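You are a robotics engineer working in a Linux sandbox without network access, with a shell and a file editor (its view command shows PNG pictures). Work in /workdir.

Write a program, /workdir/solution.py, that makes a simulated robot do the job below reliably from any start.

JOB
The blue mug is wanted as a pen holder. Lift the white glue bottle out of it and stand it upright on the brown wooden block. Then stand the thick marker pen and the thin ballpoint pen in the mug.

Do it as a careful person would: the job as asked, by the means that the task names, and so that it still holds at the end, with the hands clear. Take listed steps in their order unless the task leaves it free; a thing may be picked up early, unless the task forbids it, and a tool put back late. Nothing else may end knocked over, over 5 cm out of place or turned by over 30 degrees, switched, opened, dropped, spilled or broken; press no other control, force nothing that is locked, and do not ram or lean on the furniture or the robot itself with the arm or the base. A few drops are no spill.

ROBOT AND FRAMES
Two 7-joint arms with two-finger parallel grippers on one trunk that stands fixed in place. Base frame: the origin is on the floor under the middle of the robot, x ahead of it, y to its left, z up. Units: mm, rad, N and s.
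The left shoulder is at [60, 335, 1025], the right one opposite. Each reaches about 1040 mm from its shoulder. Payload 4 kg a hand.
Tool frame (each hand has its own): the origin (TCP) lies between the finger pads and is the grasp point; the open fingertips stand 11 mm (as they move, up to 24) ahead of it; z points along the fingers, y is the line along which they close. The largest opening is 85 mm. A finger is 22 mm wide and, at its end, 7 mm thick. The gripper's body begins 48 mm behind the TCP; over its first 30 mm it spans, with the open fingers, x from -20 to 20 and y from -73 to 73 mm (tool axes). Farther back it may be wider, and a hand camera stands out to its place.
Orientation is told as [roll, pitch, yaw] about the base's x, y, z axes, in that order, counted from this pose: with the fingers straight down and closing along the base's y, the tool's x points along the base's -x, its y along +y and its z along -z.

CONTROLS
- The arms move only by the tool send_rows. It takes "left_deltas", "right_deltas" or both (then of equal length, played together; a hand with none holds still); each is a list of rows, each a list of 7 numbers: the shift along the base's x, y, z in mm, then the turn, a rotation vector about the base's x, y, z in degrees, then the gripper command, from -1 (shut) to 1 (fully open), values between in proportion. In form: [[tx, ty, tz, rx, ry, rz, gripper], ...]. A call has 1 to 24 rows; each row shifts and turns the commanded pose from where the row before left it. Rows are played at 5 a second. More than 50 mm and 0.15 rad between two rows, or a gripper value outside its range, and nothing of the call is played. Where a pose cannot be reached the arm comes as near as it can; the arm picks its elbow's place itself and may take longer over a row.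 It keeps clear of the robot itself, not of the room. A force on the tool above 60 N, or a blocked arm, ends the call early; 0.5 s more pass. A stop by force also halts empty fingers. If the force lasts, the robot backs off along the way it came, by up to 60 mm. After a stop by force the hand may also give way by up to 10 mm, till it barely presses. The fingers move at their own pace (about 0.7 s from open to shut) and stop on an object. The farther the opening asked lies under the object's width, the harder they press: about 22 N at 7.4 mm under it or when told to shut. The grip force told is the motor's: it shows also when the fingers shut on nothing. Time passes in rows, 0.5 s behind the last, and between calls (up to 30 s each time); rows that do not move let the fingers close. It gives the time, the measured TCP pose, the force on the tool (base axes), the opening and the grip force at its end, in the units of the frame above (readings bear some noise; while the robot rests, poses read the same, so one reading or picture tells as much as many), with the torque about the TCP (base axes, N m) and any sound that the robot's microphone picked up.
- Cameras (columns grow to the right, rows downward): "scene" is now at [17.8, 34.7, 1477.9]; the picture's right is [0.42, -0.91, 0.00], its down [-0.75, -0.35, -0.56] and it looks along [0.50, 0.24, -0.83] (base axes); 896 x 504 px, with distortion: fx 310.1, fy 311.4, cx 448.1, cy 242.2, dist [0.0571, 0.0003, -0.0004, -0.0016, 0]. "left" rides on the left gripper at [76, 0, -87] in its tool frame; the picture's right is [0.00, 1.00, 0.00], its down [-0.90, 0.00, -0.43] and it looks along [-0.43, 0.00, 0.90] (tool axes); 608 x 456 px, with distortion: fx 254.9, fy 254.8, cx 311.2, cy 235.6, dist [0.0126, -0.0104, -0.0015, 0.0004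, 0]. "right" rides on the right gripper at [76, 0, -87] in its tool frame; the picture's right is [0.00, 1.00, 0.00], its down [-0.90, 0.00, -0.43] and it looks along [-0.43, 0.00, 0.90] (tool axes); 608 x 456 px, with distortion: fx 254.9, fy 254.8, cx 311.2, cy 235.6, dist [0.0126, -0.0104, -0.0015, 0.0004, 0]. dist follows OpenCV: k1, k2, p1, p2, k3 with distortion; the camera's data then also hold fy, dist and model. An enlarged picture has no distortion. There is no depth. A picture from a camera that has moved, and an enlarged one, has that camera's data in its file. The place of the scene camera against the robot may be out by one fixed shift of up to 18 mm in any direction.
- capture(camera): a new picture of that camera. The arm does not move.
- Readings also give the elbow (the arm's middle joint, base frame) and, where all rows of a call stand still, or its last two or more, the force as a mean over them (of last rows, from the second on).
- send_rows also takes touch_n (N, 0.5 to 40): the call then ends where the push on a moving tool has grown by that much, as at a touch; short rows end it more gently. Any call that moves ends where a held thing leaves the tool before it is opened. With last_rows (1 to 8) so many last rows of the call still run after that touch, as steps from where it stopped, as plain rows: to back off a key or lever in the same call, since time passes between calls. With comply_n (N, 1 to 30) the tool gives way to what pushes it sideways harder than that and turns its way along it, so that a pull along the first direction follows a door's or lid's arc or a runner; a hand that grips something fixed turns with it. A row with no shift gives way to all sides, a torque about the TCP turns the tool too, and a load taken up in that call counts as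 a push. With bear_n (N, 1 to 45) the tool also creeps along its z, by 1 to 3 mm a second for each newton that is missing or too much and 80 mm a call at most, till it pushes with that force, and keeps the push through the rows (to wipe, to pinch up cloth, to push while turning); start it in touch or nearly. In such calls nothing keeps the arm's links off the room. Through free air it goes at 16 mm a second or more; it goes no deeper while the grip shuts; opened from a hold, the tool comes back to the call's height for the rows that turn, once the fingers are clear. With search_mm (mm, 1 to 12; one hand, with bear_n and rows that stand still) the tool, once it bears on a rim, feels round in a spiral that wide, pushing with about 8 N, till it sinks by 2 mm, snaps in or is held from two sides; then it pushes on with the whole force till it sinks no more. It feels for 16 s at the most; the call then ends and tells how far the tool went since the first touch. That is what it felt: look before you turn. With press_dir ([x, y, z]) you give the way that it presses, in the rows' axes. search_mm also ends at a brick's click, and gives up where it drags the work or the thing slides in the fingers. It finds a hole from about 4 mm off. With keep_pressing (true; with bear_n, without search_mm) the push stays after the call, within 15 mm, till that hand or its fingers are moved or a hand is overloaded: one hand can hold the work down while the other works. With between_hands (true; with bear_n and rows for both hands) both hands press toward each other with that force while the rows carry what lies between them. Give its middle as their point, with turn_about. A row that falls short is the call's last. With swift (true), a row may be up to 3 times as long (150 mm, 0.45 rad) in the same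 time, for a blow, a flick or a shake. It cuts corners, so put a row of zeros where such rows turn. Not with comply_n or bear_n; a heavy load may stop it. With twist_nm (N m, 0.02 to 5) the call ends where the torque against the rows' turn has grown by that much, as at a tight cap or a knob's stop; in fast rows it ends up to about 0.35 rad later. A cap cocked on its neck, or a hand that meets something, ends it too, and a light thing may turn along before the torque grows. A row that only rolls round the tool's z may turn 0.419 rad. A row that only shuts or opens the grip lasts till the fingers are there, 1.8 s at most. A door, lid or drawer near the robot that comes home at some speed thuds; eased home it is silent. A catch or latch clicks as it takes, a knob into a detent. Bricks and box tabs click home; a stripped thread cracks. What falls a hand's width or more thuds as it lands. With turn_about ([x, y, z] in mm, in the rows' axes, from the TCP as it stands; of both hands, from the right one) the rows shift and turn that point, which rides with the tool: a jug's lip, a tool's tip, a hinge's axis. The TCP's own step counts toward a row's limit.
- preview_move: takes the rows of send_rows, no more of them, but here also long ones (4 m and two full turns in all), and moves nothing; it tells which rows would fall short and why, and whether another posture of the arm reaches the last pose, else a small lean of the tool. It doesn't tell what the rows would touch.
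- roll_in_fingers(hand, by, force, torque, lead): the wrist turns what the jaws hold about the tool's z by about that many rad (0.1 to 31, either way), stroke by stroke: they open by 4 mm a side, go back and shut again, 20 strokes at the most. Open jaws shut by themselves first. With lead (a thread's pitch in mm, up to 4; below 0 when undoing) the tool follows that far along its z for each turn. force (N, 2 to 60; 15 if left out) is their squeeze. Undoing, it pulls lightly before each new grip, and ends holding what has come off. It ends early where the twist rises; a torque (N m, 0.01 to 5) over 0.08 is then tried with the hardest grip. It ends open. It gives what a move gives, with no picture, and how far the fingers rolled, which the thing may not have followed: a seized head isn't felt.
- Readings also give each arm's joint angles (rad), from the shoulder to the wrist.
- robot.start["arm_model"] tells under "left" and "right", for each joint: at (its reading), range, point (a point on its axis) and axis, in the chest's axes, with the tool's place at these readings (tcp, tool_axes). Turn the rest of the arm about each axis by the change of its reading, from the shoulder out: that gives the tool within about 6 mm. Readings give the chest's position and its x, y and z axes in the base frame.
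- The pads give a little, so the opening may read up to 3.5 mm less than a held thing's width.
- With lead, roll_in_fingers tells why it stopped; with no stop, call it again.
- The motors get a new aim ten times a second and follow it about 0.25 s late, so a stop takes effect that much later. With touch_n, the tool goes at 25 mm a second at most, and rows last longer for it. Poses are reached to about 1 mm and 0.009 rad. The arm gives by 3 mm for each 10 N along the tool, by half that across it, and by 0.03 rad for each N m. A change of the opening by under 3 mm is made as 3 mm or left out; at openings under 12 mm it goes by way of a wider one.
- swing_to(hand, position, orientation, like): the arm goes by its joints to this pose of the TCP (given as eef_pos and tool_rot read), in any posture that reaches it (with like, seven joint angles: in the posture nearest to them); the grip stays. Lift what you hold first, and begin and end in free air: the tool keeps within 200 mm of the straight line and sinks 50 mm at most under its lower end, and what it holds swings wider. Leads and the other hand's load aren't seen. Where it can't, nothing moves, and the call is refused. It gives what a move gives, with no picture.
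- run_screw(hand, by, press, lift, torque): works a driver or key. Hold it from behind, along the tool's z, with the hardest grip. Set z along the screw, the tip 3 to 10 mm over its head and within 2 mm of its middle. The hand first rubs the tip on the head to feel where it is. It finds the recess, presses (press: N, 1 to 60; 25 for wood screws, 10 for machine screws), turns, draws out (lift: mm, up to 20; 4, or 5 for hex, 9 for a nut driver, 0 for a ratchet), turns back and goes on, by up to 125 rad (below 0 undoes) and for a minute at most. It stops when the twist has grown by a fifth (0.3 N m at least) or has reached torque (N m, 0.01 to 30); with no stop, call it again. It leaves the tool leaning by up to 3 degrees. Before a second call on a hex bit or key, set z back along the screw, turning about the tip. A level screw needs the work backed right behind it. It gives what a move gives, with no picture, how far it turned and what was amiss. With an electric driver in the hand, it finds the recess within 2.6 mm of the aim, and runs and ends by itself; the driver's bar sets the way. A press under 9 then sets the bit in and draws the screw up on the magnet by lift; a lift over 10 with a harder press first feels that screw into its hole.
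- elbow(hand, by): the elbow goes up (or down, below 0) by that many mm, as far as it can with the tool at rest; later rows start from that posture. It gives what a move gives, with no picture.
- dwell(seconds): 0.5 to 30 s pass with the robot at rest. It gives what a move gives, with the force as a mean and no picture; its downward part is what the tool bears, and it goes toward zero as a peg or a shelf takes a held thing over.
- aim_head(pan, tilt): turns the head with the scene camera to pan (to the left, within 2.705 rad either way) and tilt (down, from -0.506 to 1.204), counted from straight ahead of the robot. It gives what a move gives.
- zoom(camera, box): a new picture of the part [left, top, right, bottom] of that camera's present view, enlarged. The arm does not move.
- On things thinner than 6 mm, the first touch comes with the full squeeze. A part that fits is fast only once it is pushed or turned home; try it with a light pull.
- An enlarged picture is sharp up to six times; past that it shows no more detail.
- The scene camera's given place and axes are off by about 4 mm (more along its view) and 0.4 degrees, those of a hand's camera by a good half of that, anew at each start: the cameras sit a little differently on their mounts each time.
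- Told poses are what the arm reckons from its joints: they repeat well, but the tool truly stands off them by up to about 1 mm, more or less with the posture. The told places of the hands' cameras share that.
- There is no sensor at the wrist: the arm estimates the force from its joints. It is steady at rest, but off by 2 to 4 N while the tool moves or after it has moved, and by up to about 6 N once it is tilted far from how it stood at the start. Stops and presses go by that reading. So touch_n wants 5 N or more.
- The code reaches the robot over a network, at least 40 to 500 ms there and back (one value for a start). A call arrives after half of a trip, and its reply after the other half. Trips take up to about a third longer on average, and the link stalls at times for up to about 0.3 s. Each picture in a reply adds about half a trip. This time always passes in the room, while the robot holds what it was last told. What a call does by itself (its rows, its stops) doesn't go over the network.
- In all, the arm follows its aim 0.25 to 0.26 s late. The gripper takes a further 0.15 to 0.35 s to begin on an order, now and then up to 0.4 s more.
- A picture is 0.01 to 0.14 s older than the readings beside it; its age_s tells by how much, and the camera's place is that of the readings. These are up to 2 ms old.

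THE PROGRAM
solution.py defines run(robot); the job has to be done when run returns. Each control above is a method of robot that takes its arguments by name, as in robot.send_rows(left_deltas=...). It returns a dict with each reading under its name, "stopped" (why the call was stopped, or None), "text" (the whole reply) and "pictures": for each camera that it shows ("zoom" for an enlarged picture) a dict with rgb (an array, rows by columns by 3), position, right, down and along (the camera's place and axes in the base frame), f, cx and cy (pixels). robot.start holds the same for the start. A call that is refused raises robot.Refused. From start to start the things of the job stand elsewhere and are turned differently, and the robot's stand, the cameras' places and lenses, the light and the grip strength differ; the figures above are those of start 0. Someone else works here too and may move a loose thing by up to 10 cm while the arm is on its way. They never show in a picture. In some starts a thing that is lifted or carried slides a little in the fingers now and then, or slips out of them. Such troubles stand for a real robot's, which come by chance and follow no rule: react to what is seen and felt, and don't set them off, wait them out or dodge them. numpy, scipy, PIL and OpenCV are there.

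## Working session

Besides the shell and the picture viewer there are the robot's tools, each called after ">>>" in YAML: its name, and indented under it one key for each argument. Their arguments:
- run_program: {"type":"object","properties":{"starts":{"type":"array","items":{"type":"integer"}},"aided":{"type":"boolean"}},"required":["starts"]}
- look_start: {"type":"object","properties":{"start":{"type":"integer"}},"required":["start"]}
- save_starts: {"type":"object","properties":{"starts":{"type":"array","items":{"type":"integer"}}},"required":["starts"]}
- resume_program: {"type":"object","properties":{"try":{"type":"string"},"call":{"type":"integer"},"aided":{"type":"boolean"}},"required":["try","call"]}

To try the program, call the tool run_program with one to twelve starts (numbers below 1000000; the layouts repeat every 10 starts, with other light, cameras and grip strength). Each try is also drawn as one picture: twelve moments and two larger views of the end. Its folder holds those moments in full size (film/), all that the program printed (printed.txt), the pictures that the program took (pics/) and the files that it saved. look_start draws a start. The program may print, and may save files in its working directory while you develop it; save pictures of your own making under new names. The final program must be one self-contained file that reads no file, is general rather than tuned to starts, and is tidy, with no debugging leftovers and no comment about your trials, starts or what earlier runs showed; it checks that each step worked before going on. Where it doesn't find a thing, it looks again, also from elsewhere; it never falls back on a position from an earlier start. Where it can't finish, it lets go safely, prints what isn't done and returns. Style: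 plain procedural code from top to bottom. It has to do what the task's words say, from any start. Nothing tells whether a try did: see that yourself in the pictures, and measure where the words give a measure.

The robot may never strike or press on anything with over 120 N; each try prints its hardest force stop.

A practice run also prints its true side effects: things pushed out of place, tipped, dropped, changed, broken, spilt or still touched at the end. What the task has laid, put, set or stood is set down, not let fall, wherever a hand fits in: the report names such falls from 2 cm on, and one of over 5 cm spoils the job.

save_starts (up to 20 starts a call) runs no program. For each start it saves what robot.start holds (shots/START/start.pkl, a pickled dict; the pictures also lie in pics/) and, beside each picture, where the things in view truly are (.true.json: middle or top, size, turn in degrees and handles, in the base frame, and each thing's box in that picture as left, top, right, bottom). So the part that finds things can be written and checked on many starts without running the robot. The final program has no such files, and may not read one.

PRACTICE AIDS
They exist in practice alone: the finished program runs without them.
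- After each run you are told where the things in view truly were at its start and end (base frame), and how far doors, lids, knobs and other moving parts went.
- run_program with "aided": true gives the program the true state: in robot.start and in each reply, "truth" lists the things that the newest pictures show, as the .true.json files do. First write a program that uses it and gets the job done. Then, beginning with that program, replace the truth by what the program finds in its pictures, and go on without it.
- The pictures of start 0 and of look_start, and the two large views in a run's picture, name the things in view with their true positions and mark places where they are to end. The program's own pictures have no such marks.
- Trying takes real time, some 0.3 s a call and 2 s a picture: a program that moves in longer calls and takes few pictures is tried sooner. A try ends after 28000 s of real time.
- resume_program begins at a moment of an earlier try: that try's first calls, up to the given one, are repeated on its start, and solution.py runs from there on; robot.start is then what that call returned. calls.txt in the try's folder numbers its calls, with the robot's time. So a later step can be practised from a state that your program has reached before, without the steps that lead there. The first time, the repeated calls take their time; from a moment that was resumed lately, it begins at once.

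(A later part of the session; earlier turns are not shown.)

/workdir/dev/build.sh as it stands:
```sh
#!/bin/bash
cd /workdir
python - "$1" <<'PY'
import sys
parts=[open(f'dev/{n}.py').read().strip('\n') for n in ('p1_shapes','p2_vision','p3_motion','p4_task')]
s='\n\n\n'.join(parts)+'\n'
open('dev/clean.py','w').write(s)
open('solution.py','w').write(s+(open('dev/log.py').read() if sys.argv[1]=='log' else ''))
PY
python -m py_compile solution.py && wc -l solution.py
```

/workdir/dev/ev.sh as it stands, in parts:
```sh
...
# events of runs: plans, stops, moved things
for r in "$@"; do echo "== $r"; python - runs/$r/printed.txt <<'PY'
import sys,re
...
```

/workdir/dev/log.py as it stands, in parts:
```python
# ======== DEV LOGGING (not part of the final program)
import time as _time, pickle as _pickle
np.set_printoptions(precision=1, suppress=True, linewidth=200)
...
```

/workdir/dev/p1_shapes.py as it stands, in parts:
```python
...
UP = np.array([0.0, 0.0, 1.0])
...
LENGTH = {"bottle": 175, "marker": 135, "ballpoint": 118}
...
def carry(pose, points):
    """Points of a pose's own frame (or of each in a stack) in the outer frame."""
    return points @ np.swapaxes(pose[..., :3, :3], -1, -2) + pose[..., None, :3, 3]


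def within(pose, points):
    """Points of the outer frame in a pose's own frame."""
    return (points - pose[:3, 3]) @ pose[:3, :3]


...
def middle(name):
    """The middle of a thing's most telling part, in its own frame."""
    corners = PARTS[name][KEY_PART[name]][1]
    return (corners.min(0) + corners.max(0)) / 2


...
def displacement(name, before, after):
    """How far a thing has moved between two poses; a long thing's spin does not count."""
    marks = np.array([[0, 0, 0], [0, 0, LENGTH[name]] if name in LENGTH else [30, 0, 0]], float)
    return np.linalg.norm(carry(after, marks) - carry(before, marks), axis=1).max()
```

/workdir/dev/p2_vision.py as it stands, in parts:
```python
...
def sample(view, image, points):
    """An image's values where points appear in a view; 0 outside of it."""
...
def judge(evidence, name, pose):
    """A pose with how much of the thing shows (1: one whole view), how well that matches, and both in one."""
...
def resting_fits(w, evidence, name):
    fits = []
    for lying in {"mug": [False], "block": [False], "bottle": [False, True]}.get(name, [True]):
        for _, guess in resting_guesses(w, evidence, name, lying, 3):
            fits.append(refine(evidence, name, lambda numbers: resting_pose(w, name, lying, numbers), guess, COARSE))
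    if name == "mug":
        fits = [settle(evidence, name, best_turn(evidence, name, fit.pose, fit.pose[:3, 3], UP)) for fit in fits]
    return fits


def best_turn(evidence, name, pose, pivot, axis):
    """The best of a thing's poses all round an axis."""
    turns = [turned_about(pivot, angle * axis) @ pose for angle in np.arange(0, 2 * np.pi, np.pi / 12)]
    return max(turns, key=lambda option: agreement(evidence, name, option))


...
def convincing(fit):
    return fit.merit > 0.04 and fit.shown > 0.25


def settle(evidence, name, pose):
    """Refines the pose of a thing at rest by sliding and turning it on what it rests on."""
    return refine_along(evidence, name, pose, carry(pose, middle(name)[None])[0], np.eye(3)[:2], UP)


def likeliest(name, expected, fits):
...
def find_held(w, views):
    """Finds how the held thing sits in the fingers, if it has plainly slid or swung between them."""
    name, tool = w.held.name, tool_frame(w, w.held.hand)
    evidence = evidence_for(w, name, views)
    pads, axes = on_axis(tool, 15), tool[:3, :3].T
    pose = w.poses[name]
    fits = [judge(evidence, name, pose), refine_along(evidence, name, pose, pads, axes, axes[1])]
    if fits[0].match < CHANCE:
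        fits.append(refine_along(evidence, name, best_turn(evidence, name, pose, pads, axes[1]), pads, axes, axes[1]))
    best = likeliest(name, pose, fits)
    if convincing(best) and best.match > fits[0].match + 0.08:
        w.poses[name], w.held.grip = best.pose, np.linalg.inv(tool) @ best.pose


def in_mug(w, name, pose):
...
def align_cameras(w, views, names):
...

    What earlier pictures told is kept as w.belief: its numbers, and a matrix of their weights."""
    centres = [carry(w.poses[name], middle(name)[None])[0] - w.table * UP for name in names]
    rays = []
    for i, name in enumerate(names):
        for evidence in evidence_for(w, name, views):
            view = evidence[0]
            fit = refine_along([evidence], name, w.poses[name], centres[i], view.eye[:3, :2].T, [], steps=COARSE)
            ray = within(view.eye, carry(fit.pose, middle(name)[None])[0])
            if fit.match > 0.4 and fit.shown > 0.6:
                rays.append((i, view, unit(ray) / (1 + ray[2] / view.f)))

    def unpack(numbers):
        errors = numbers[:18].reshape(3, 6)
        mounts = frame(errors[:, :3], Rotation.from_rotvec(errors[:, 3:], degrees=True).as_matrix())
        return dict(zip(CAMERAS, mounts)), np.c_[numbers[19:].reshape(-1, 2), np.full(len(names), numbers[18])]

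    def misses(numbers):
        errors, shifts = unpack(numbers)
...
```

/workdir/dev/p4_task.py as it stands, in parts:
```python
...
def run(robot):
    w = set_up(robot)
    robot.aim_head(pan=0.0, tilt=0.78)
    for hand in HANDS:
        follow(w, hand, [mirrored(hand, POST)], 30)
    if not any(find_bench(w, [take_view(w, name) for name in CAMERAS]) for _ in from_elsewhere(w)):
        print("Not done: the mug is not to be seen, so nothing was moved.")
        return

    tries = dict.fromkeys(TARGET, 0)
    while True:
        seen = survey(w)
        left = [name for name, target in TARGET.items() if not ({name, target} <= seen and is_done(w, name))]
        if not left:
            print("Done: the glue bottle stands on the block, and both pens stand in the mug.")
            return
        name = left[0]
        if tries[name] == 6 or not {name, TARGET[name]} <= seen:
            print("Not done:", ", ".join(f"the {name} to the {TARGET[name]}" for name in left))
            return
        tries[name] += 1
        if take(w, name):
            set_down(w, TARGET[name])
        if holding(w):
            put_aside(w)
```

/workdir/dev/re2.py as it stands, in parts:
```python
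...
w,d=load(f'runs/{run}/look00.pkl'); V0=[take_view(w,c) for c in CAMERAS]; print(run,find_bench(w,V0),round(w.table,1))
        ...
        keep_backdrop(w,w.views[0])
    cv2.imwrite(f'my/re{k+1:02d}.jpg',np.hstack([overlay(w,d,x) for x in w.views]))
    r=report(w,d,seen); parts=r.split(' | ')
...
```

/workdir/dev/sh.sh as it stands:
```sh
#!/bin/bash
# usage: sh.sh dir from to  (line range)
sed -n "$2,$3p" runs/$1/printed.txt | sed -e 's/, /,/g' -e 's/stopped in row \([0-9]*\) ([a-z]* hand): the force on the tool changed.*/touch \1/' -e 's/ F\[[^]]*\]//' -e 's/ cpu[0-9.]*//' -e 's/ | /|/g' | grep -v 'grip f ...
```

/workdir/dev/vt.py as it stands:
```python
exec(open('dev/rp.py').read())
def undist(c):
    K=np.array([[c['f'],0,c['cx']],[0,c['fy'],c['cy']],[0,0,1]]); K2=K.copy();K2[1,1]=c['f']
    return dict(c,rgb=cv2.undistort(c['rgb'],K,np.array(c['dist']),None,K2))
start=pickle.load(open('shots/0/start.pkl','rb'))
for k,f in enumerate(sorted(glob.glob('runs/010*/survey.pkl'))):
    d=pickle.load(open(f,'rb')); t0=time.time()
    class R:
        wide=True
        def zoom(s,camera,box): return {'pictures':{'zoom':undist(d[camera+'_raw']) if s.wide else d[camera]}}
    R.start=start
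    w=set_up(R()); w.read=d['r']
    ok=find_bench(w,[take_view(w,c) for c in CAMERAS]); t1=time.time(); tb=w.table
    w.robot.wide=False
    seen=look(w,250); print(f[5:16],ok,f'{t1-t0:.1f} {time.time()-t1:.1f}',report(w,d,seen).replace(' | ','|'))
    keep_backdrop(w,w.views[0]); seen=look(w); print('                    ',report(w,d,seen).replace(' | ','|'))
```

View /workdir/my/m.jpg

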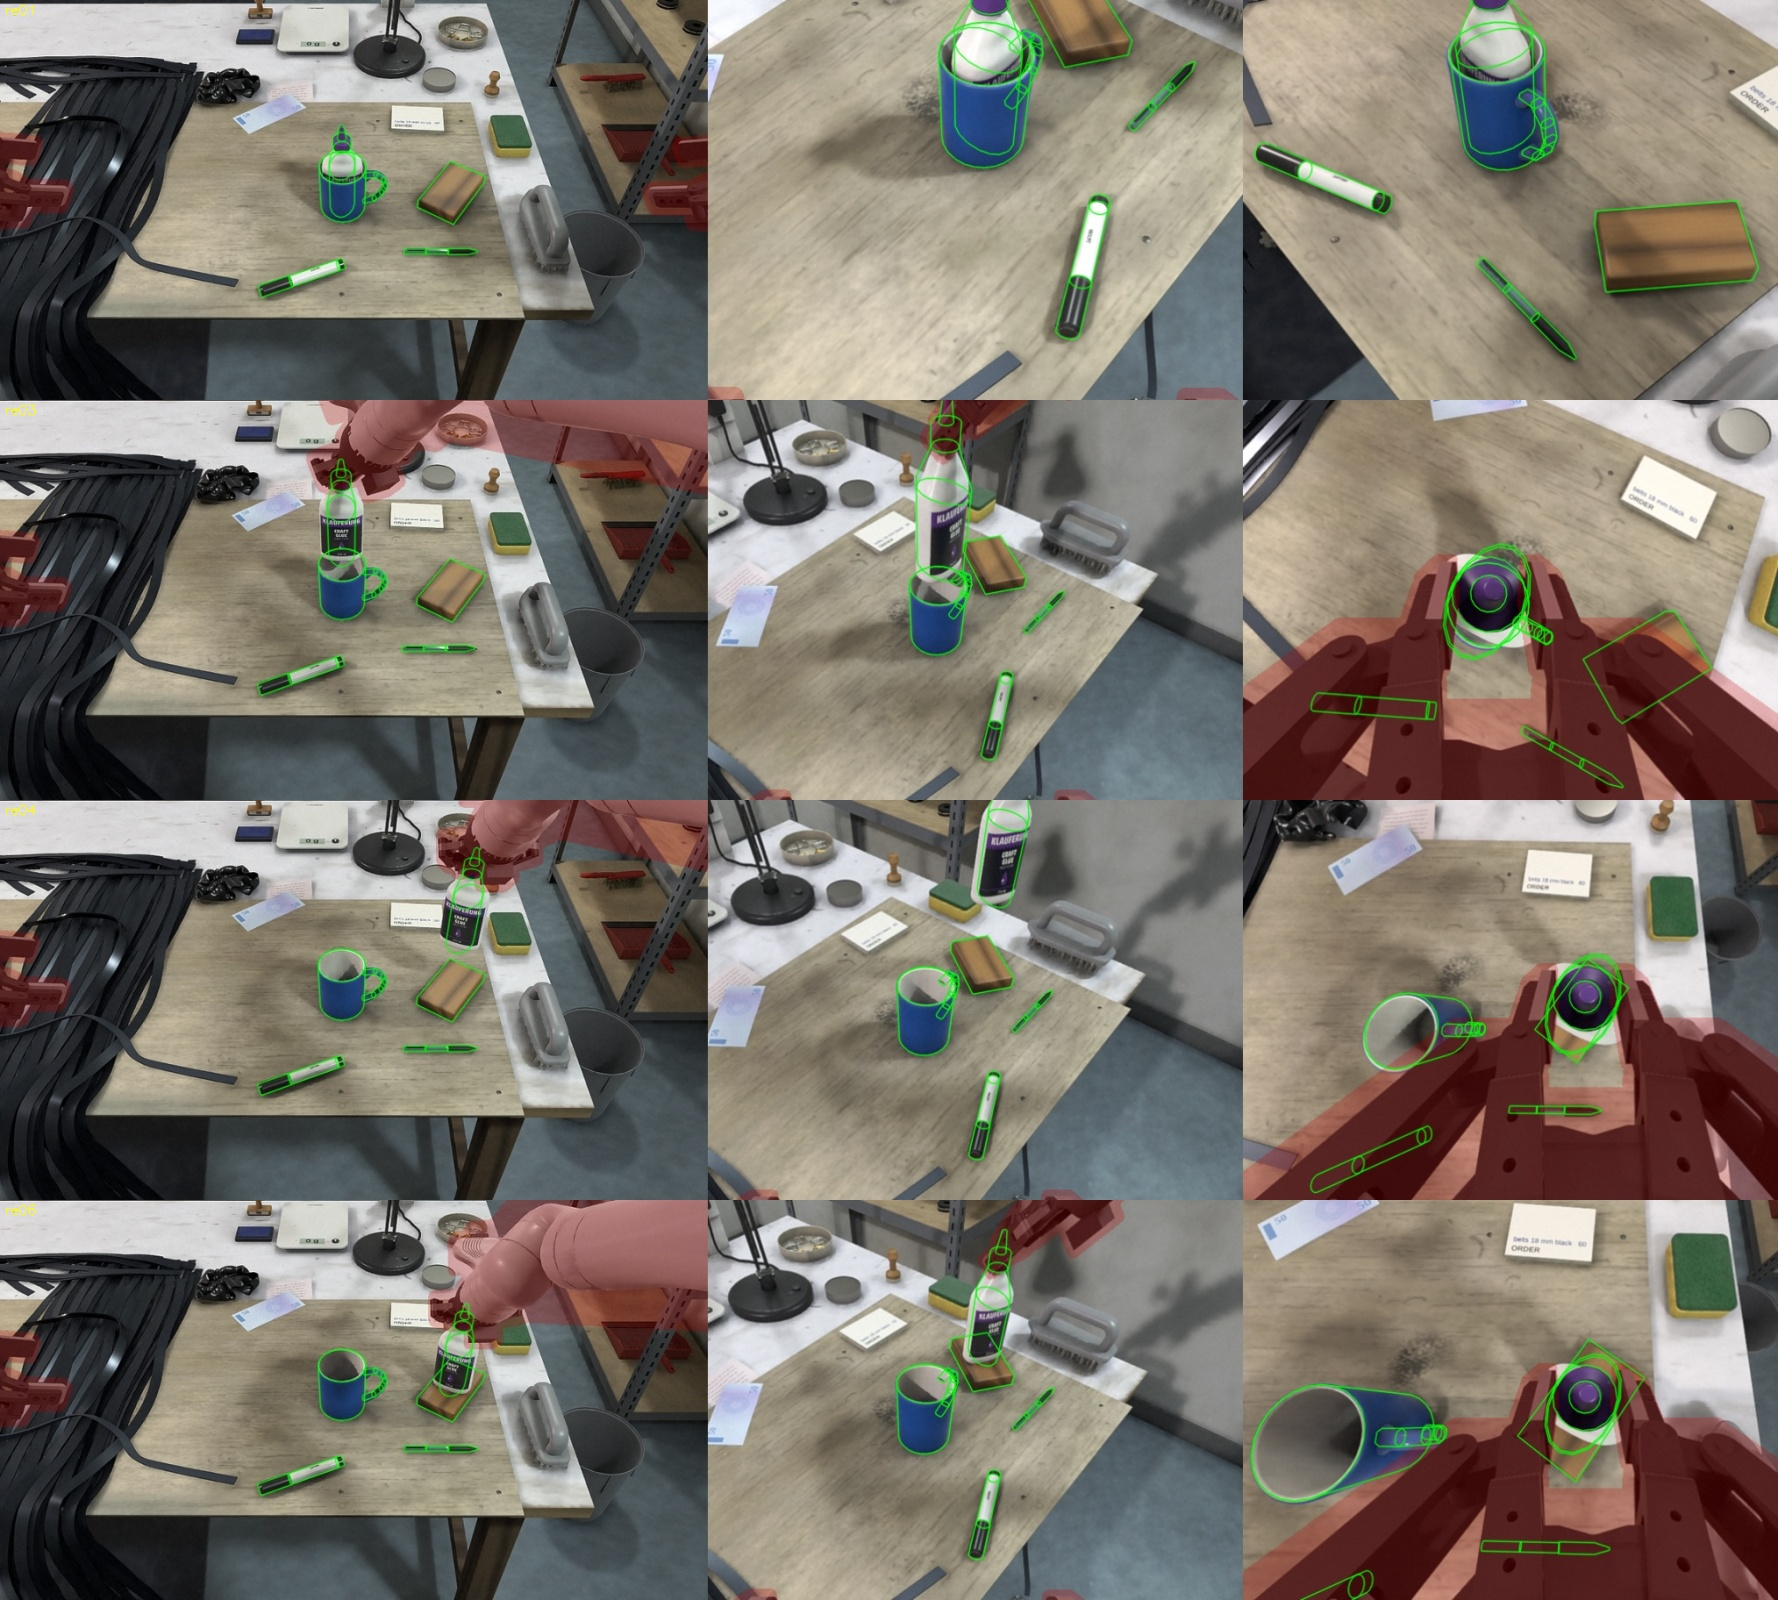

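```bash
cd /workdir; python - <<'PY'
def sub(f,a,b):
    s=open(f).read(); assert s.count(a)==1,(f,a,s.count(a)); open(f,'w').write(s.replace(a,b))
S,V,M,T='dev/p1_shapes.py','dev/p2_vision.py','dev/p3_motion.py','dev/p4_task.py'
sub(V,'''    if name == "mug":
        fits = [settle(evidence, name, best_turn(evidence, name, fit.pose, fit.pose[:3, 3], UP)) for fit in fits]
    return fits
''','''    return [settle(evidence, name, fit.pose) for fit in fits] if name == "mug" else fits
''')
sub(V,'''on what it rests on."""
''','''on what it rests on."""
    if name in ("mug", "bottle") and pose[2, 2] > 0.99:
        pose = best_turn(evidence, name, pose, pose[:3, 3], pose[:3, 2])
''')
sub(V,'''    pose = w.poses[name]
    fits = [judge(evidence, name, pose), refine_along''','''    pose = w.poses[name]
    if name == "bottle":
        pose = best_turn(evidence, name, pose, pose[:3, 3], pose[:3, 2])
    fits = [judge(evidence, name, pose), refine_along''')
sub(V,'''    if convincing(best) and best.match > fits[0].match + 0.08:
        w.poses[name], w.held.grip = best.pose, np.linalg.inv(tool) @ best.pose
''','''    if convincing(best) and best.match > fits[0].match + 0.08:
        pose = best.pose
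    w.poses[name], w.held.grip = pose, np.linalg.inv(tool) @ pose
''')
sub(S,'''    """How far a thing has moved between two poses; a long thing's spin does not count."""
    marks = np.array([[0, 0, 0], [0, 0, LENGTH[name]] if name in LENGTH else [30, 0, 0]], float)
''','''    """How far a thing has moved between two poses; the spin of a round thing hardly counts."""
    marks = np.array([[0, 0, 0], [0, 0, LENGTH.get(name, 0)], [30 if name == "block" else 3, 0, 0]], float)
''')
s=open('dev/re2.py').read().replace("f'my/re{k+1:02d}.jpg'","f'my/re{run[-2:]}_{k+1:02d}.jpg'"); open('dev/re2.py','w').write(s)
PY
rm -f my/re*.jpg; bash dev/build.sh log; (python dev/re2.py 014_start66 7 q; python dev/re2.py 014_start64 21 q) > my/o1.txt 2>&1 & (python dev/re2.py 014_start62 5 q; python dev/re2.py 014_start61 21 q) > my/o2.txt 2>&1; wait; cat my/o1.txt my/o2.txt
```

```text
1278 solution.py
014_start66 True 768.6
3 bot held m0.65 s0.9 d[2,1,1] | bal m0.57 s1.2 d[1,5,3] e90
4 bot held m0.43 s2.2 d[2,1,7] e90
5 bot held m0.44 s2.1 d[3,1,7] e86
6 bot held m0.59 s1.0 d[3,0,6] e86
7 bot held m0.64 s1.0 d[3,1,6] e86
014_start64 True 767.3
3 bot held m0.66 s0.9 d[0,0,0] e90
4 bot held m0.63 s1.5 d[0,-1,0] e90
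5 bot held m0.67 s1.1 d[-1,0,1] e90
6 bot held m0.70 s1.2 d[1,0,0] e90
8 mug m0.76 s1.8 d[14,4,-2] 
9 mug m0.82 s1.1 d[11,2,0] 
10 mug m0.90 s1.5 d[17,8,0] | mar held m0.61 s1.8 d[-2,-1,0] e0
11 mug m0.85 s1.5 d[16,8,0] | mar held m0.53 s1.2 d[2,-2,-1] e-80
12 mug m0.91 s1.5 d[16,7,0] | bot UNSEEN m0.72 s0.2 d[-2,-1,0] | mar held m0.38 s0.7 d[1,-2,-1] e-80
16 bal held m0.45 s1.8 d[0,-1,1] e0
17 bal held m0.60 s1.0 d[-1,-1,0] e-87
18 bal held m0.24 s0.9 d[-1,0,-1] e-87
19 mar m0.73 s0.3 d[-18,-28,-6] | bal held m0.27 s0.3 d[0,0,0] e-87
014_start62 True 766.6
1 bot m0.82 s1.8 d[-5,-1,0] | blo m0.93 s1.5 d[-6,-1,0] | mar m0.77 s1.4 d[-5,-4,0] | bal m0.69 s2.6 d[-6,-1,0] 
2 mar m0.74 s0.9 d[-6,-3,-1] | bal m0.51 s0.9 d[-5,-1,0] 
3 bot held m0.67 s1.6 d[-3,1,0] | mar m0.75 s1.5 d[-6,-3,-1] | bal m0.51 s1.4 d[-5,-1,0] e90
4 bot held m0.61 s1.6 d[-3,0,-1] | mar m0.70 s1.1 d[-5,-3,-1] e90
5 bot held m0.63 s1.3 d[-3,0,-1] | mar m0.70 s1.4 d[-6,-2,-1] | bal m0.34 s1.3 d[-5,-1,0] e90
014_start61 True 766.2
3 bot held m0.59 s1.9 d[-1,0,-1] e90
4 bot held m0.53 s0.8 d[1,0,-1] e90
5 bot held m0.71 s0.8 d[-1,1,-2] e90
6 bot held m0.73 s0.8 d[-1,0,-2] e88
10 mar held m0.68 s1.1 d[1,1,-2] e0
11 mar held m0.61 s1.8 d[1,2,-2] e81
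12 mar held m0.59 s0.8 d[1,2,-2] e81
16 mar UNSEEN m0.25 s0.2 d[-1,1,0] | bal held m0.45 s1.6 d[0,6,-1] e-0
17 bal held m0.54 s1.5 d[0,0,-1] e-85
18 bal held m0.54 s1.5 d[-1,0,-2] e-86
19 bal held m0.56 s1.1 d[-1,0,-2] e-86
20 bal held m0.64 s0.6 d[0,0,-1] e-86
```

```bash
cd /workdir; python dev/sc.py 014_start64 mug 8 10
```

```text
8 scene m0.69 s0.71 merit0.28
8 left m0.76 s1.00 merit0.46
8 right m0.19 s1.00 merit-0.11
10 scene m0.80 s0.08 merit0.04
10 left m0.82 s1.00 merit0.52
10 right m0.30 s0.00 merit0.00
```

View /workdir/my/a.png

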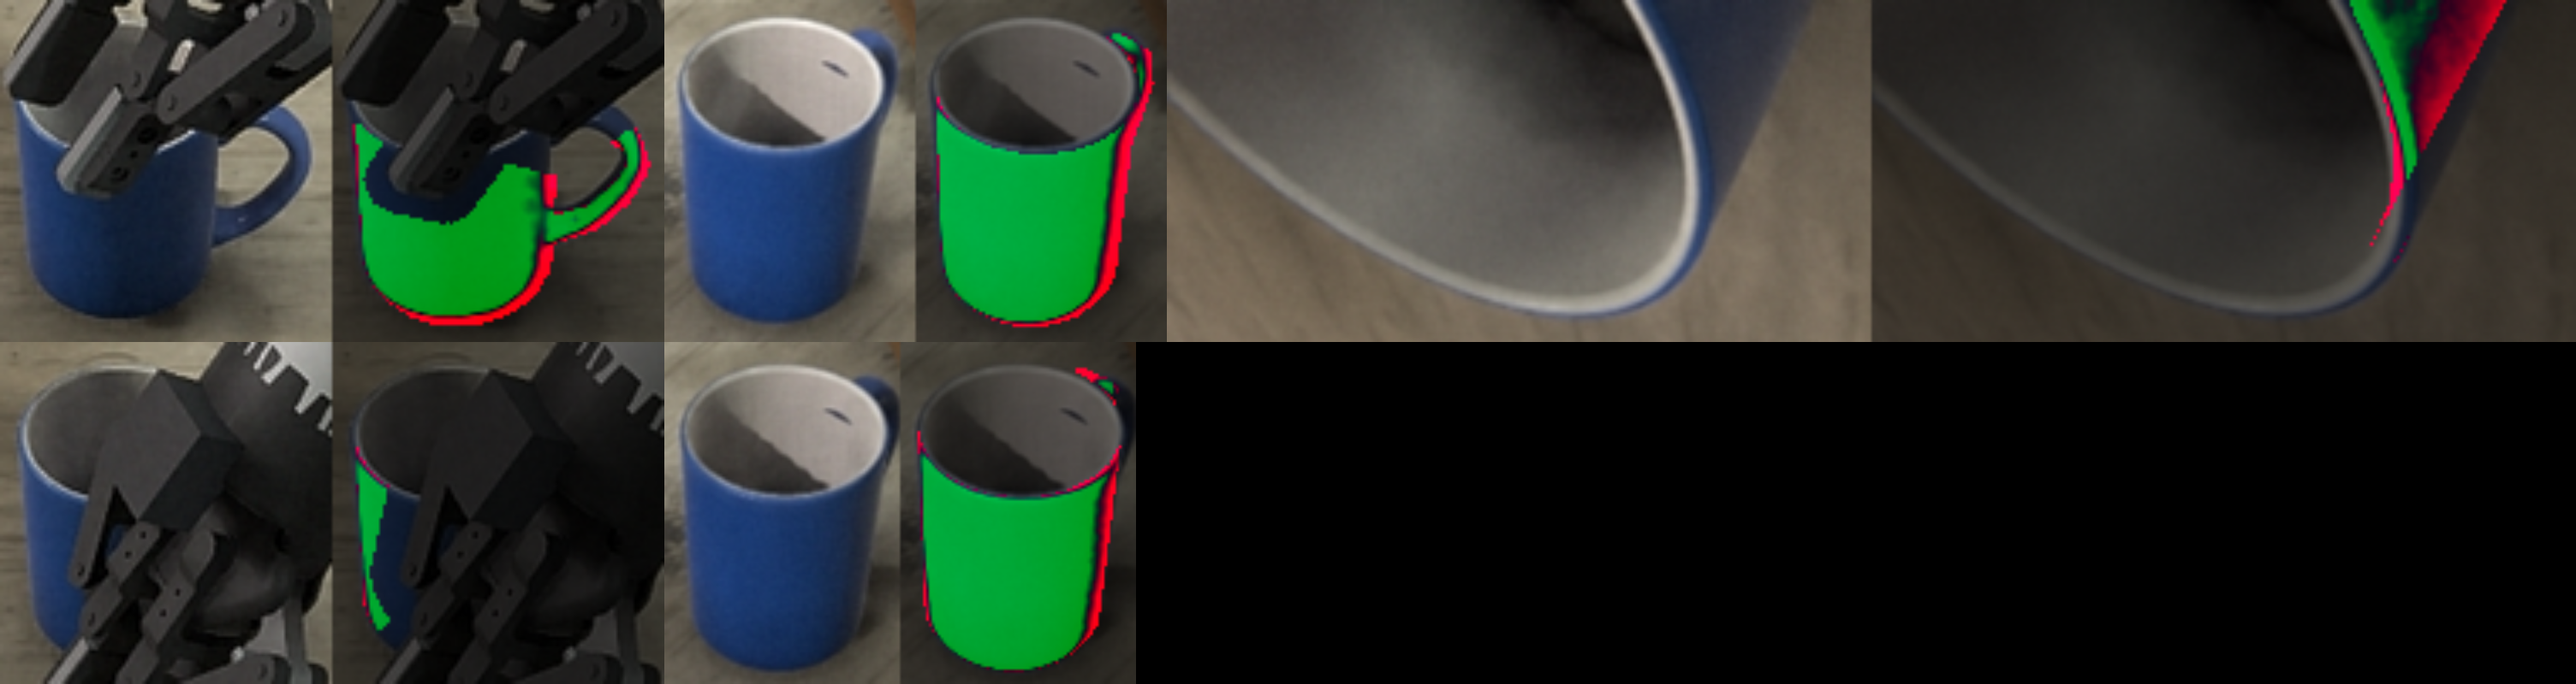

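```bash
cd /workdir; python - <<'PY'
def sub(f,a,b):
    s=open(f).read(); assert s.count(a)==1,(f,a,s.count(a)); open(f,'w').write(s.replace(a,b))
S,V,M,T='dev/p1_shapes.py','dev/p2_vision.py','dev/p3_motion.py','dev/p4_task.py'
sub(V,'''            ray = within(view.eye, carry(fit.pose, middle(name)[None])[0])
            if fit.match > 0.4 and fit.shown > 0.6:
                rays''','''            centre = carry(fit.pose, middle(name)[None])
            if fit.match > 0.4 and fit.shown > 0.6 and sample(view, view.free, centre)[0]:
                ray = within(view.eye, centre[0])
                rays''')
sub(T,'''print("Not done:", ''','''print("Not done, or not to be seen:", ''')
s=open('dev/log.py').read()
s=s.replace("import time as _time, pickle as _pickle","""import time as _time, pickle as _pickle, builtins as _b
def print(*a,**k):
    with open('log.txt','a') as f: _b.print(*a,file=f)
    if str(a[0]).startswith(('Done','Not','The ','real')): _b.print(*a)""")
open('dev/log.py','w').write(s)
for f in ('dev/sh.sh','dev/ev.sh'):
    s=open(f).read().replace('printed.txt','log.txt'); open(f,'w').write(s)
PY
for r in runs/01[34]*; do cp $r/printed.txt $r/log.txt; done; bash dev/build.sh log; python dev/re2.py 014_start64 13 q > my/o1.txt 2>&1 & python dev/vt.py > my/o2.txt 2>&1; wait; cat my/o1.txt my/o2.txt | cut -c1-220; df -h . | tail -1; du -sh runs
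```

```text
1282 solution.py
014_start64 True 767.3
3 bot held m0.67 s0.9 d[0,0,0] e90
4 bot held m0.62 s1.6 d[0,-1,0] e90
5 bot held m0.67 s1.1 d[-1,0,1] e90
6 bot held m0.70 s1.2 d[1,0,0] e90
9 mug m0.82 s1.1 d[11,2,0] 
10 mug m0.90 s1.4 d[16,7,0] | mar held m0.63 s1.8 d[-2,-1,0] e0
11 mug m0.85 s1.5 d[16,7,0] | mar held m0.55 s1.1 d[2,-2,-1] e-80
12 mug m0.92 s1.5 d[15,7,0] | bot UNSEEN m0.77 s0.2 d[0,0,0] | mar held m0.41 s0.7 d[1,-2,-1] e-80
010_start20 True 1.3 5.2 tb765.4|mug m0.92 s2.5 d[3,-1,0]|bot m0.78 s1.9 d[2,0,1]|blo m0.94 s2.5 d[2,1,0]|mar m0.69 s2.8 d[3,-1,0]|bal m0.68 s2.9 d[1,1,1]
                     tb765.1|mug m0.92 s2.5 d[3,-1,0]|bot m0.78 s1.9 d[1,-1,1]|blo m0.94 s2.5 d[2,0,0]|mar m0.71 s2.8 d[3,-1,0]|bal m0.69 s2.9 d[1,-1,1]
010_start21 True 1.1 4.4 tb763.2|mug m0.92 s2.3 d[1,1,-2]|bot m0.77 s1.9 d[0,2,-1]|blo m0.93 s2.2 d[1,2,-2]|mar m0.72 s2.5 d[0,0,-2]|bal m0.69 s2.8 d[-1,1,-1]
                     tb762.6|mug m0.92 s2.3 d[1,1,-2]|bot m0.77 s1.9 d[0,2,-2]|blo m0.94 s2.2 d[1,2,-2]|mar m0.73 s2.5 d[1,0,-2]|bal m0.70 s2.8 d[0,1,-2]
010_start23 True 1.2 5.6 tb762.9|mug m0.92 s2.5 d[0,3,-2]|bot m0.76 s2.1 d[-1,3,-2]|blo m0.94 s2.6 d[0,3,-2]|mar m0.76 s2.6 d[-2,2,-2]|bal m0.75 s2.9 d[-1,2,-2]
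                     tb762.3|mug m0.92 s2.5 d[0,3,-3]|bot m0.76 s2.1 d[-1,3,-2]|blo m0.94 s2.6 d[0,3,-3]|mar m0.76 s2.6 d[-2,2,-3]|bal m0.73 s2.8 d[-1,3,-2]
010_start24 True 1.2 5.0 tb763.4|mug m0.92 s2.6 d[2,0,-2]|bot m0.76 s2.2 d[0,1,-1]|blo m0.87 s2.6 d[2,0,-2]|mar m0.74 s2.8 d[0,-1,-2]|bal m0.67 s2.8 d[0,1,-1]
                     tb763.3|mug m0.92 s2.6 d[2,0,-2]|bot m0.76 s2.2 d[0,1,-1]|blo m0.87 s2.6 d[1,0,-2]|mar m0.74 s2.8 d[0,-1,-2]|bal m0.70 s2.9 d[0,1,-1]
010_start25 True 1.2 4.8 tb762.5|mug m0.93 s2.3 d[4,-1,-2]|bot m0.82 s2.0 d[4,-1,-2]|blo m0.95 s2.4 d[4,-2,-2]|mar m0.75 s2.6 d[0,-3,-2]|bal m0.73 s2.8 d[2,0,-2]
                     tb762.4|mug m0.93 s2.3 d[4,-2,-3]|bot m0.83 s2.0 d[3,-1,-2]|blo m0.95 s2.4 d[4,-2,-3]|mar m0.75 s2.6 d[0,-2,-3]|bal m0.73 s2.8 d[2,-2,-2]
010_start26 True 1.2 4.8 tb762.8|mug m0.93 s2.5 d[5,0,-2]|bot m0.80 s2.2 d[4,1,-2]|blo m0.91 s1.8 d[4,0,-2]|mar m0.81 s2.8 d[3,1,-2]|bal m0.72 s2.9 d[2,0,-2]
                     tb762.6|mug m0.93 s2.5 d[4,1,-2]|bot m0.80 s2.2 d[4,1,-2]|blo m0.91 s1.8 d[4,0,-2]|mar m0.81 s2.8 d[3,2,-2]|bal m0.72 s3.0 d[2,0,-2]
010_start27 True 1.1 4.6 tb766.6|mug m0.90 s2.5 d[0,-2,2]|bot m0.77 s2.2 d[-1,-1,2]|blo m0.92 s2.5 d[0,-1,2]|mar m0.65 s2.8 d[1,-2,2]|bal m0.67 s3.0 d[-1,-2,2]
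                     tb766.1|mug m0.90 s2.5 d[1,-3,1]|bot m0.78 s2.2 d[-1,-2,2]|blo m0.93 s2.5 d[1,-2,1]|mar m0.67 s2.8 d[1,-3,1]|bal m0.67 s2.9 d[-1,-2,2]
010_start28 True 1.2 4.1 tb764.1|mug m0.91 s2.3 d[1,-3,-1]|bot m0.76 s1.9 d[0,-2,0]|blo m0.92 s2.1 d[-1,-2,-1]|mar m0.67 s2.8 d[-1,-3,-1]|bal m0.64 s2.8 d[0,-2,0]
                     tb763.4|mug m0.91 s2.2 d[2,-2,-2]|bot m0.76 s1.9 d[0,-2,-1]|blo m0.93 s2.1 d[0,-2,-2]|mar m0.68 s2.8 d[-1,-2,-2]|bal m0.64 s2.8 d[-1,-2,-1]
010_start29 True 1.1 4.5 tb763.9|mug m0.92 s2.4 d[-2,1,-1]|bot m0.78 s2.0 d[-4,2,-1]|blo m0.91 s2.4 d[-2,3,-1]|mar m0.73 s2.3 d[-4,2,-1]|bal m0.67 s2.9 d[-3,2,-1]
                     tb763.4|mug m0.92 s2.4 d[-1,1,-2]|bot m0.79 s2.0 d[-3,2,-1]|blo m0.92 s2.4 d[-2,3,-2]|mar m0.74 s2.3 d[-5,2,-2]|bal m0.71 s2.9 d[-3,2,-1]
010_start30 True 1.1 4.9 tb764.9|mug m0.92 s2.4 d[-1,-2,0]|bot m0.76 s1.9 d[-3,-1,0]|blo m0.94 s2.5 d[-2,0,0]|mar m0.70 s2.9 d[-1,-3,0]|bal m0.72 s3.0 d[-3,-2,0]
                     tb764.2|mug m0.92 s2.4 d[-1,-2,-1]|bot m0.77 s1.9 d[-2,-2,0]|blo m0.94 s2.5 d[-1,-1,-1]|mar m0.71 s2.8 d[0,-3,-1]|bal m0.72 s2.9 d[-2,-2,0]
010_start31 True 1.1 4.1 tb764.5|mug m0.91 s2.2 d[5,0,-1]|bot m0.78 s1.9 d[4,1,0]|blo m0.94 s2.2 d[5,0,-1]|mar m0.72 s2.5 d[4,-1,-1]|bal m0.68 s2.8 d[3,0,0]
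                     tb763.8|mug m0.91 s2.2 d[6,0,-1]|bot m0.78 s1.9 d[5,0,-1]|blo m0.95 s2.2 d[6,-1,-1]|mar m0.73 s2.4 d[5,-1,-1]|bal m0.71 s2.8 d[4,-2,-1]
010_start33 True 1.0 5.2 tb767.8|mug m0.91 s2.4 d[0,1,3]|bot m0.75 s2.1 d[-1,1,3]|blo m0.92 s2.6 d[0,3,3]|mar m0.70 s2.6 d[-1,2,3]|bal m0.70 s2.8 d[-1,3,3]
                     tb766.8|mug m0.92 s2.4 d[1,0,2]|bot m0.76 s2.1 d[0,0,2]|blo m0.92 s2.6 d[1,1,2]|mar m0.72 s2.6 d[-1,2,2]|bal m0.71 s2.8 d[0,1,2]
/dev/vda        252G  3.5G   78G   5% /
1.8G	runs
```

>>> run_program:
  starts: [72,76,67,68]
  aided: true

```text
start 72: the program ran to its end; ended at 179 s after 109 calls; force stops 0; side effects: marker on the floor; marker was dropped, not set down; picture: runs/015_start72/film.png
truly, at the start (base frame, mm): glue bottle middle [820.0, 70.0, 859.0], turned -90.0 degrees; burnishing block middle [917.0, 100.0, 776.0], turned -85.0 degrees; marker pen middle [641.0, -152.0, 774.0], turned 123.0 degrees; mug middle [820.0, 52.0, 812.0], turned -90.0 degrees; ballpoint pen middle [720.0, -90.0, 769.0], turned -90.0 degrees
truly, at the end (base frame, mm): glue bottle middle [919.0, 100.0, 874.0], turned -94.0 degrees; burnishing block middle [917.0, 100.0, 776.0], turned -85.0 degrees; marker pen middle [383.0, -94.0, 10.0], turned -7.0 degrees; mug middle [820.0, 52.0, 812.0], turned -90.0 degrees; ballpoint pen middle [720.0, -90.0, 769.0], turned -90.0 degrees; scrubbing brush middle [757.0, -260.0, 802.0], turned 0.0 degrees
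The marker has left the fingers.
Not done, or not to be seen: the marker to the mug, the ballpoint to the mug
real 191 cpu 40

start 76: the program ran to its end; ended at 216 s after 132 calls; force stops 0; side effects: none; picture: runs/015_start76/film.png
truly, at the start (base frame, mm): glue bottle middle [770.0, 20.0, 859.0], turned -90.0 degrees; burnishing block middle [894.0, -84.0, 776.0], turned 97.0 degrees; marker pen middle [585.0, 33.0, 774.0], turned -84.0 degrees; mug middle [770.0, 2.0, 812.0], turned -90.0 degrees; ballpoint pen middle [670.0, -140.0, 769.0], turned -90.0 degrees; scrubbing brush middle [707.0, -310.0, 802.0], turned 0.0 degrees
truly, at the end (base frame, mm): glue bottle middle [895.0, -81.0, 874.0], turned -93.0 degrees; burnishing block middle [894.0, -84.0, 776.0], turned 97.0 degrees; marker pen middle [791.0, 16.0, 839.0], turned 165.0 degrees; mug middle [770.0, 2.0, 812.0], turned -90.0 degrees; ballpoint pen middle [778.0, 30.0, 825.0], turned 174.0 degrees; scrubbing brush middle [707.0, -310.0, 802.0], turned 0.0 degrees; belt blank middle [740.0, 406.0, 737.0], its own corners [[1150.0, 413.0, 770.0], [536.0, 423.0, 771.0], [516.0, 403.0, 489.0], [1060.0, 383.0, 773.0]], 100% lying open; belt blank middle [737.0, 397.0, 726.0], its own corners [[1152.0, 402.0, 761.0], [526.0, 388.0, 618.0], [532.0, 320.0, 459.0], [1065.0, 371.0, 772.0]], 100% lying open
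truly, parts that move: desk lamp switch slides from 0 (shut) to 2 (open) mm: -0 at the start, -0 to -0 on the way, -0 at the end; kitchen scale tare button slides from 0 (shut) to 2 (open) mm: -0 at the start, -0 to -0 on the way, -0 at the end
Done: the glue bottle stands on the block, and both pens stand in the mug.
real 233 cpu 49

start 67: the program ran to its end; ended at 197 s after 137 calls; force stops 0; side effects: mug tipped; glue tipped; glue on the floor; mug was pushed out of place; glue was dropped, not set down; picture: runs/015_start67/film.png
truly, at the start (base frame, mm): glue bottle middle [770.0, 20.0, 859.0], turned -90.0 degrees; burnishing block middle [832.0, -177.0, 776.0], turned 155.0 degrees; marker pen middle [631.0, 42.0, 774.0], turned -123.0 degrees; mug middle [770.0, 2.0, 812.0], turned -90.0 degrees; ballpoint pen middle [670.0, -140.0, 769.0], turned -90.0 degrees
truly, at the end (base frame, mm): glue bottle middle [107.0, -315.0, 21.0], turned 54.0 degrees; burnishing block middle [832.0, -177.0, 776.0], turned 155.0 degrees; marker pen middle [631.0, 42.0, 774.0], turned -123.0 degrees; mug middle [822.0, -48.0, 796.0], turned -143.0 degrees; ballpoint pen middle [672.0, -139.0, 769.0], turned -90.0 degrees; scrubbing brush middle [709.0, -315.0, 802.0], turned 5.0 degrees; belt blank middle [740.0, 406.0, 737.0], its own corners [[1150.0, 413.0, 770.0], [536.0, 423.0, 771.0], [516.0, 403.0, 489.0], [1060.0, 383.0, 773.0]], 100% lying open; belt blank middle [737.0, 397.0, 726.0], its own corners [[1152.0, 402.0, 761.0], [526.0, 388.0, 618.0], [532.0, 320.0, 459.0], [1065.0, 371.0, 772.0]], 100% lying open
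truly, parts that move: desk lamp switch slides from 0 (shut) to 2 (open) mm: -0 at the start, -0 to -0 on the way, -0 at the end
The bottle has left the fingers.
Not done, or not to be seen: the bottle to the block, the marker to the mug, the ballpoint to the mug
real 254 cpu 73

start 68: the program ran to its end; ended at 212 s after 132 calls; force stops 0; side effects: none; picture: runs/015_start68/film.png
truly, at the start (base frame, mm): glue bottle middle [820.0, 120.0, 859.0], turned -90.0 degrees; burnishing block middle [918.0, -76.0, 776.0], turned 91.0 degrees; marker pen middle [652.0, 195.0, 774.0], turned 74.0 degrees; mug middle [820.0, 102.0, 812.0], turned -90.0 degrees; ballpoint pen middle [720.0, -40.0, 769.0], turned -90.0 degrees
truly, at the end (base frame, mm): glue bottle middle [919.0, -77.0, 874.0], turned -96.0 degrees; burnishing block middle [918.0, -76.0, 776.0], turned 91.0 degrees; marker pen middle [842.0, 118.0, 839.0], turned 153.0 degrees; mug middle [820.0, 102.0, 812.0], turned -90.0 degrees; ballpoint pen middle [832.0, 102.0, 829.0], turned 163.0 degrees; scrubbing brush middle [757.0, -210.0, 802.0], turned 0.0 degrees
truly, parts that move: desk lamp switch slides from 0 (shut) to 2 (open) mm: -0 at the start, -0 to -0 on the way, -0 at the end
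Done: the glue bottle stands on the block, and both pens stand in the mug.
real 225 cpu 49
```

```bash
cd /workdir; sed -n 26,62p runs/015_start72/log.txt | sed -e 's/, /,/g' | cut -c1-330; echo; sed -n 1,24p runs/015_start67/log.txt | sed -e 's/, /,/g' | cut -c1-330
```

```text
  plan left cost-0.05 goal[902,102,941,-8,0,50]  [7.2 0.  0.  0.  0.  0. ] cpu0.2
   t56 l n1 [901,101,976,-8,0,50] w29.1 F[0.8,-3.7,-2.2] q[0.5,0.9,0.4,1.0,-0.4,0.4,0.0]  
   t58 l n6 [902,102,952,-8,0,50] w29.1 F[0.5,-3.6,-3.4] q[0.5,1.0,0.4,1.0,-0.4,0.4,0.0]  
   t63 l n24 [903,102,941,-9,0,50] w29.1 F[1.2,-3.1,-0.5] q[0.4,1.0,0.4,1.0,-0.4,0.3,0.1] STOP stopped in row 18 (left hand): the force on the tool changed by as much as  
LOOK6 tb764.1 cpu1.5  | mug m0.88 s1.9 d[-2,-3,-1] | bot held m0.72 s1.3 @[916,100,874] y-91 e90 d[-3,0,-1] | blo m0.83 s0.4 d[-2,0,-1] | mar m0.76 s1.8 d[-2,-3,-1] | bal m0.60 s1.9 d[-3,-1,0]
   grip foot [-110.2   -0.   109.3] top [23.9 -0.  -3.2] axis [ 43.9  -0.  -36.8]
   t67 l n1 [903,102,941,-9,0,50] w55.5 F[0.9,-3.2,-0.7] q[0.4,1.0,0.4,1.0,-0.4,0.3,0.1]  
   t70 l n10 [879,105,990,-8,0,50] w55.5 F[-0.2,-3.6,-1.2] q[0.5,0.9,0.4,1.1,-0.3,0.4,0.0]  
   t74 l n17 [479,340,1080,-50,0,55] w55.5 F[1.8,-5.7,-1.5] q[-1.1,0.2,-0.5,2.0,-1.0,1.1,2.0]  
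   t75 l n1 [479,340,1080,-50,0,55] w85.2 F[1.4,-5.2,-1.1] q[-1.1,0.2,-0.5,2.0,-1.0,1.1,2.0]  
   elbow {'hand': 'left','by': 200} [-1.1,0.2,-0.5,2.0,-1.0,1.1,2.0] None
LOOK7 tb763.8 cpu1.1  | mug m0.91 s1.9 d[0,-3,-1] | bot m0.75 s1.7 d[-2,1,-1] | blo m0.86 s0.8 d[-2,-1,-1] | mar m0.77 s2.8 d[-2,-2,-1] | bal m0.64 s2.5 d[-2,-1,-1]
CLOSE_IN {'marker'} None
  plan right cost1.41 goal[606,-105,791,124,0,-36] ('right',1,36,0,20)  cpu0.9
   t84 r n18 [606,-105,903,123,0,-36] w38.1 F[1.2,-0.1,-2.6] q[0.5,0.9,-0.3,1.3,0.9,1.3,1.0]  
LOOK8 tb764.8 cpu1.5  | mug m0.92 s1.1 d[0,-2,0] | bot m0.80 s1.0 d[-2,2,0] | blo m0.89 s0.6 d[-2,-1,0] | mar m0.77 s2.2 d[-3,-2,0] | bal m0.73 s1.6 d[-1,-1,0]
  plan right cost1.41 goal[605,-104,792,124,0,-36] ('right',1,36,0,20)  cpu0.2
   t90 r n8 [605,-104,836,124,0,-36] w38.1 F[0.3,1.4,-1.8] q[0.5,0.9,-0.3,1.3,1.0,1.2,0.9]  
LOOK9 tb764.8 cpu1.0  | mug m0.92 s1.0 d[0,-2,0] | bot m0.78 s1.2 d[-3,2,0] | blo m0.90 s0.6 d[-2,-1,0] | mar m0.71 s1.4 d[-1,-4,0] | bal m0.74 s1.6 d[-1,-1,0]
  plan right cost1.41 goal[607,-106,792,123,0,-36] ('right',1,36,0,20)  cpu0.2
   t94 r n1 [607,-106,838,124,0,-36] w38.1 F[1.8,-0.3,-2.6] q[0.5,1.0,-0.3,1.3,0.9,1.3,1.0]  
   t96 r n9 [607,-106,802,123,0,-36] w38.1 F[2.1,0.2,-1.8] q[0.5,1.0,-0.3,1.3,1.0,1.2,0.9]  
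   t101 r n24 [608,-106,789,123,-1,-36] w38.1 F[1.0,0.3,-1.8] q[0.5,1.0,-0.3,1.3,1.0,1.2,0.9] STOP stopped in row 19 (right hand): the force on the tool changed by as much as 
   t102 r n2 [606,-106,792,123,0,-36] w38.1 F[1.1,-0.6,-2.9] q[0.6,1.0,-0.3,1.3,1.0,1.2,0.9]  
   t103 r n1 [606,-106,792,123,1,-36] w20.1 F[1.3,0.1,-3.2] q[0.5,1.0,-0.3,1.3,1.0,1.2,0.9]  
   t106 r n9 [607,-106,862,123,0,-36] w20.1 F[1.0,0.6,-2.9] q[0.5,0.9,-0.3,1.3,0.9,1.3,1.0]  
LOOK10 tb765.0 cpu1.1  | mug m0.92 s1.0 d[0,-2,0] | bot m0.78 s1.0 d[-2,2,1] | blo m0.88 s0.6 d[-2,-1,0] | mar held m0.37 s1.2 @[640,-156,844] y123 e0 d[1,-2,0] | bal m0.74 s1.5 d[-1,-1,1]
   grip foot [-93.3  -0.   88.9] top [16.3 -0.  10.1] axis [ 46.5   0.  -33.4]
CLOSE_IN {'mug'} marker
  plan right cost1.72 goal[808,76,908,37,-2,50]  [ 9.  -2.1  4.6 -3.6  7.3  6.3] cpu0.5
   t110 r n24 [620,-93,922,118,0,-30] w0.0 F[1.2,0.0,-1.9] q[0.5,0.9,-0.4,1.0,0.8,1.5,1.1] STOP stopped in row 5 (right hand): the held thing left the tool; the commanded  {'heard': 'thud'}
The marker has left the fingers.
  NO PLAN
   t114 r n17 [480,-339,1080,50,0,55] w0.0 F[0.5,1.9,0.7] q[-1.3,0.3,-0.8,2.0,-0.9,1.0,2.0]  {'heard': 'thud'}
   t116 r n1 [480,-339,1080,50,0,55] w84.9 F[-0.2,1.3,1.1] q[-1.3,0.3,-0.8,2.0,-0.9,1.0,2.0]  
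   elbow {'hand': 'right','by': 200} [-1.1,0.2,-0.5,2.0,-1.0,1.1,2.0] None
LOOK11 tb765.0 cpu2.1  | mug m0.89 s2.3 d[0,-1,0] | bot m0.73 s2.0 d[-2,1,1] | blo m0.84 s0.9 d[-2,-1,0] | mar m-0.43 s0.0 @[879,93,796] y-106 e0 d[496,187,786] | bal m0.61 s2.6 d[-2,2,1]

   t7 l n22 [479,340,1081,-50,0,55] w85.1 F[3.0,-1.5,-0.2] q[-0.8,0.2,-0.2,2.0,-1.0,1.2,2.1]  
   t12 r n22 [481,-340,1080,50,0,55] w85.1 F[-1.4,-0.2,1.4] q[-1.2,0.2,-0.6,2.0,-1.0,1.1,2.0]  
BENCH True 770.0205324805586
LOOK1 tb767.7 cpu5.4  | mug m0.91 s2.3 d[0,-1,3] | bot m0.83 s2.0 @[771,21,862] y104 e90 d[1,1,3] | blo m0.94 s2.0 @[833,-177,768] y154 e90 d[1,0,3] | mar m0.69 s2.5 @[632,44,777] y-123 e0 d[1,2,3] | bal m0.71 s2.6 @[668,-138,772] y-91 e0 d[-2,2,3]
CLOSE_IN {'bottle'} None
  plan right cost0.92 goal[763,17,931,27,0,40] ('right',0,40)  cpu0.4
   t24 r n16 [763,17,1001,27,0,40] w70.4 F[0.3,-1.8,0.1] q[0.5,0.7,0.1,1.1,-0.1,0.6,0.1]  
LOOK2 tb767.3 cpu1.6  | mug m0.91 s1.5 d[1,-1,2] | bot m0.75 s1.6 d[0,1,3] | blo m0.94 s1.3 d[-1,1,2] | mar m0.73 s1.2 d[1,2,2] | bal m0.60 s0.9 d[-2,3,3]
  plan right cost0.91 goal[762,17,930,27,0,40] ('right',0,40)  cpu0.1
   t27 r n1 [761,18,1001,26,0,40] w70.4 F[2.0,-0.7,-0.2] q[0.5,0.7,0.1,1.2,-0.1,0.5,0.1]  
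   t30 r n15 [763,18,942,27,0,40] w70.4 F[0.6,-1.6,0.8] q[0.5,0.8,0.0,1.2,-0.1,0.4,0.1]  
   t34 r n12 [762,17,930,26,0,40] w70.4 F[-0.1,-0.5,2.8] q[0.5,0.8,0.0,1.2,-0.1,0.4,0.1]  
   t35 r n1 [762,16,930,26,0,40] w29.2 F[0.3,-0.8,3.0] q[0.5,0.8,0.1,1.2,-0.1,0.4,0.1]  
   t37 r n15 [762,16,965,26,0,40] w10.8 F[-0.1,-2.2,-4.8] q[0.5,0.8,0.1,1.2,-0.1,0.5,0.1] STOP stopped in row 5 (right hand): the held thing left the tool; the commanded  
LOOK3 tb767.1 cpu2.0  | mug m0.92 s1.6 d[1,-1,2] | bot held m0.44 s0.5 @[770,20,897] y104 e90 d[1,0,34] | blo m0.95 s1.4 d[-1,1,2] | mar m0.70 s1.0 d[2,1,2] | bal m0.59 s0.8 d[-1,1,3]
   grip foot [-92.8   0.  125.3] top [19.5  0.  -9. ] axis [ 36.7   0.  -44. ]
CLOSE_IN {'block'} bottle
  plan right cost1.42 goal[825,-183,945,42,0,40]  [30.5  0.   0.   0.   0.   0. ] cpu0.2
   t43 r n15 [825,-183,1042,42,0,40] w9.9 F[0.0,0.1,-2.1] q[-0.1,0.8,-0.3,0.9,-0.2,0.9,0.8]  
LOOK4 tb768.1 cpu2.0  | mug m0.38 s2.1 @[852,-55,768] y156 e90 d[13,1,19] | bot held m0.45 s1.0 @[832,-176,974] y134 e90 d[-1,-3,33] | blo m0.91 s1.1 d[0,2,3] | mar m0.68 s2.6 d[2,1,3] | bal m0.55 s1.2 d[-1,4,4]
   grip foot [-92.8  -0.  125.3] top [19.5 -0.  -9. ] axis [ 36.7  -0.  -44. ]
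  plan right cost0.40 goal[825,-181,946,42,0,40]  [30.5  0.   0.   0.   0.   0. ] cpu0.2
   t49 r n7 [825,-182,981,42,0,40] w9.9 F[-1.8,-1.2,-0.3] q[-0.1,0.9,-0.3,1.0,-0.2,0.8,0.8]  
LOOK5 tb768.5 cpu2.1  | mug m0.33 s2.4 d[13,6,19] | bot held m0.49 s0.7 @[831,-176,913] y164 e90 d[-1,-4,34] | blo m0.40 s0.8 d[0,3,3] | mar m0.64 s2.0 d[2,2,3] | bal m0.45 s0.8 d[-2,4,4]
```

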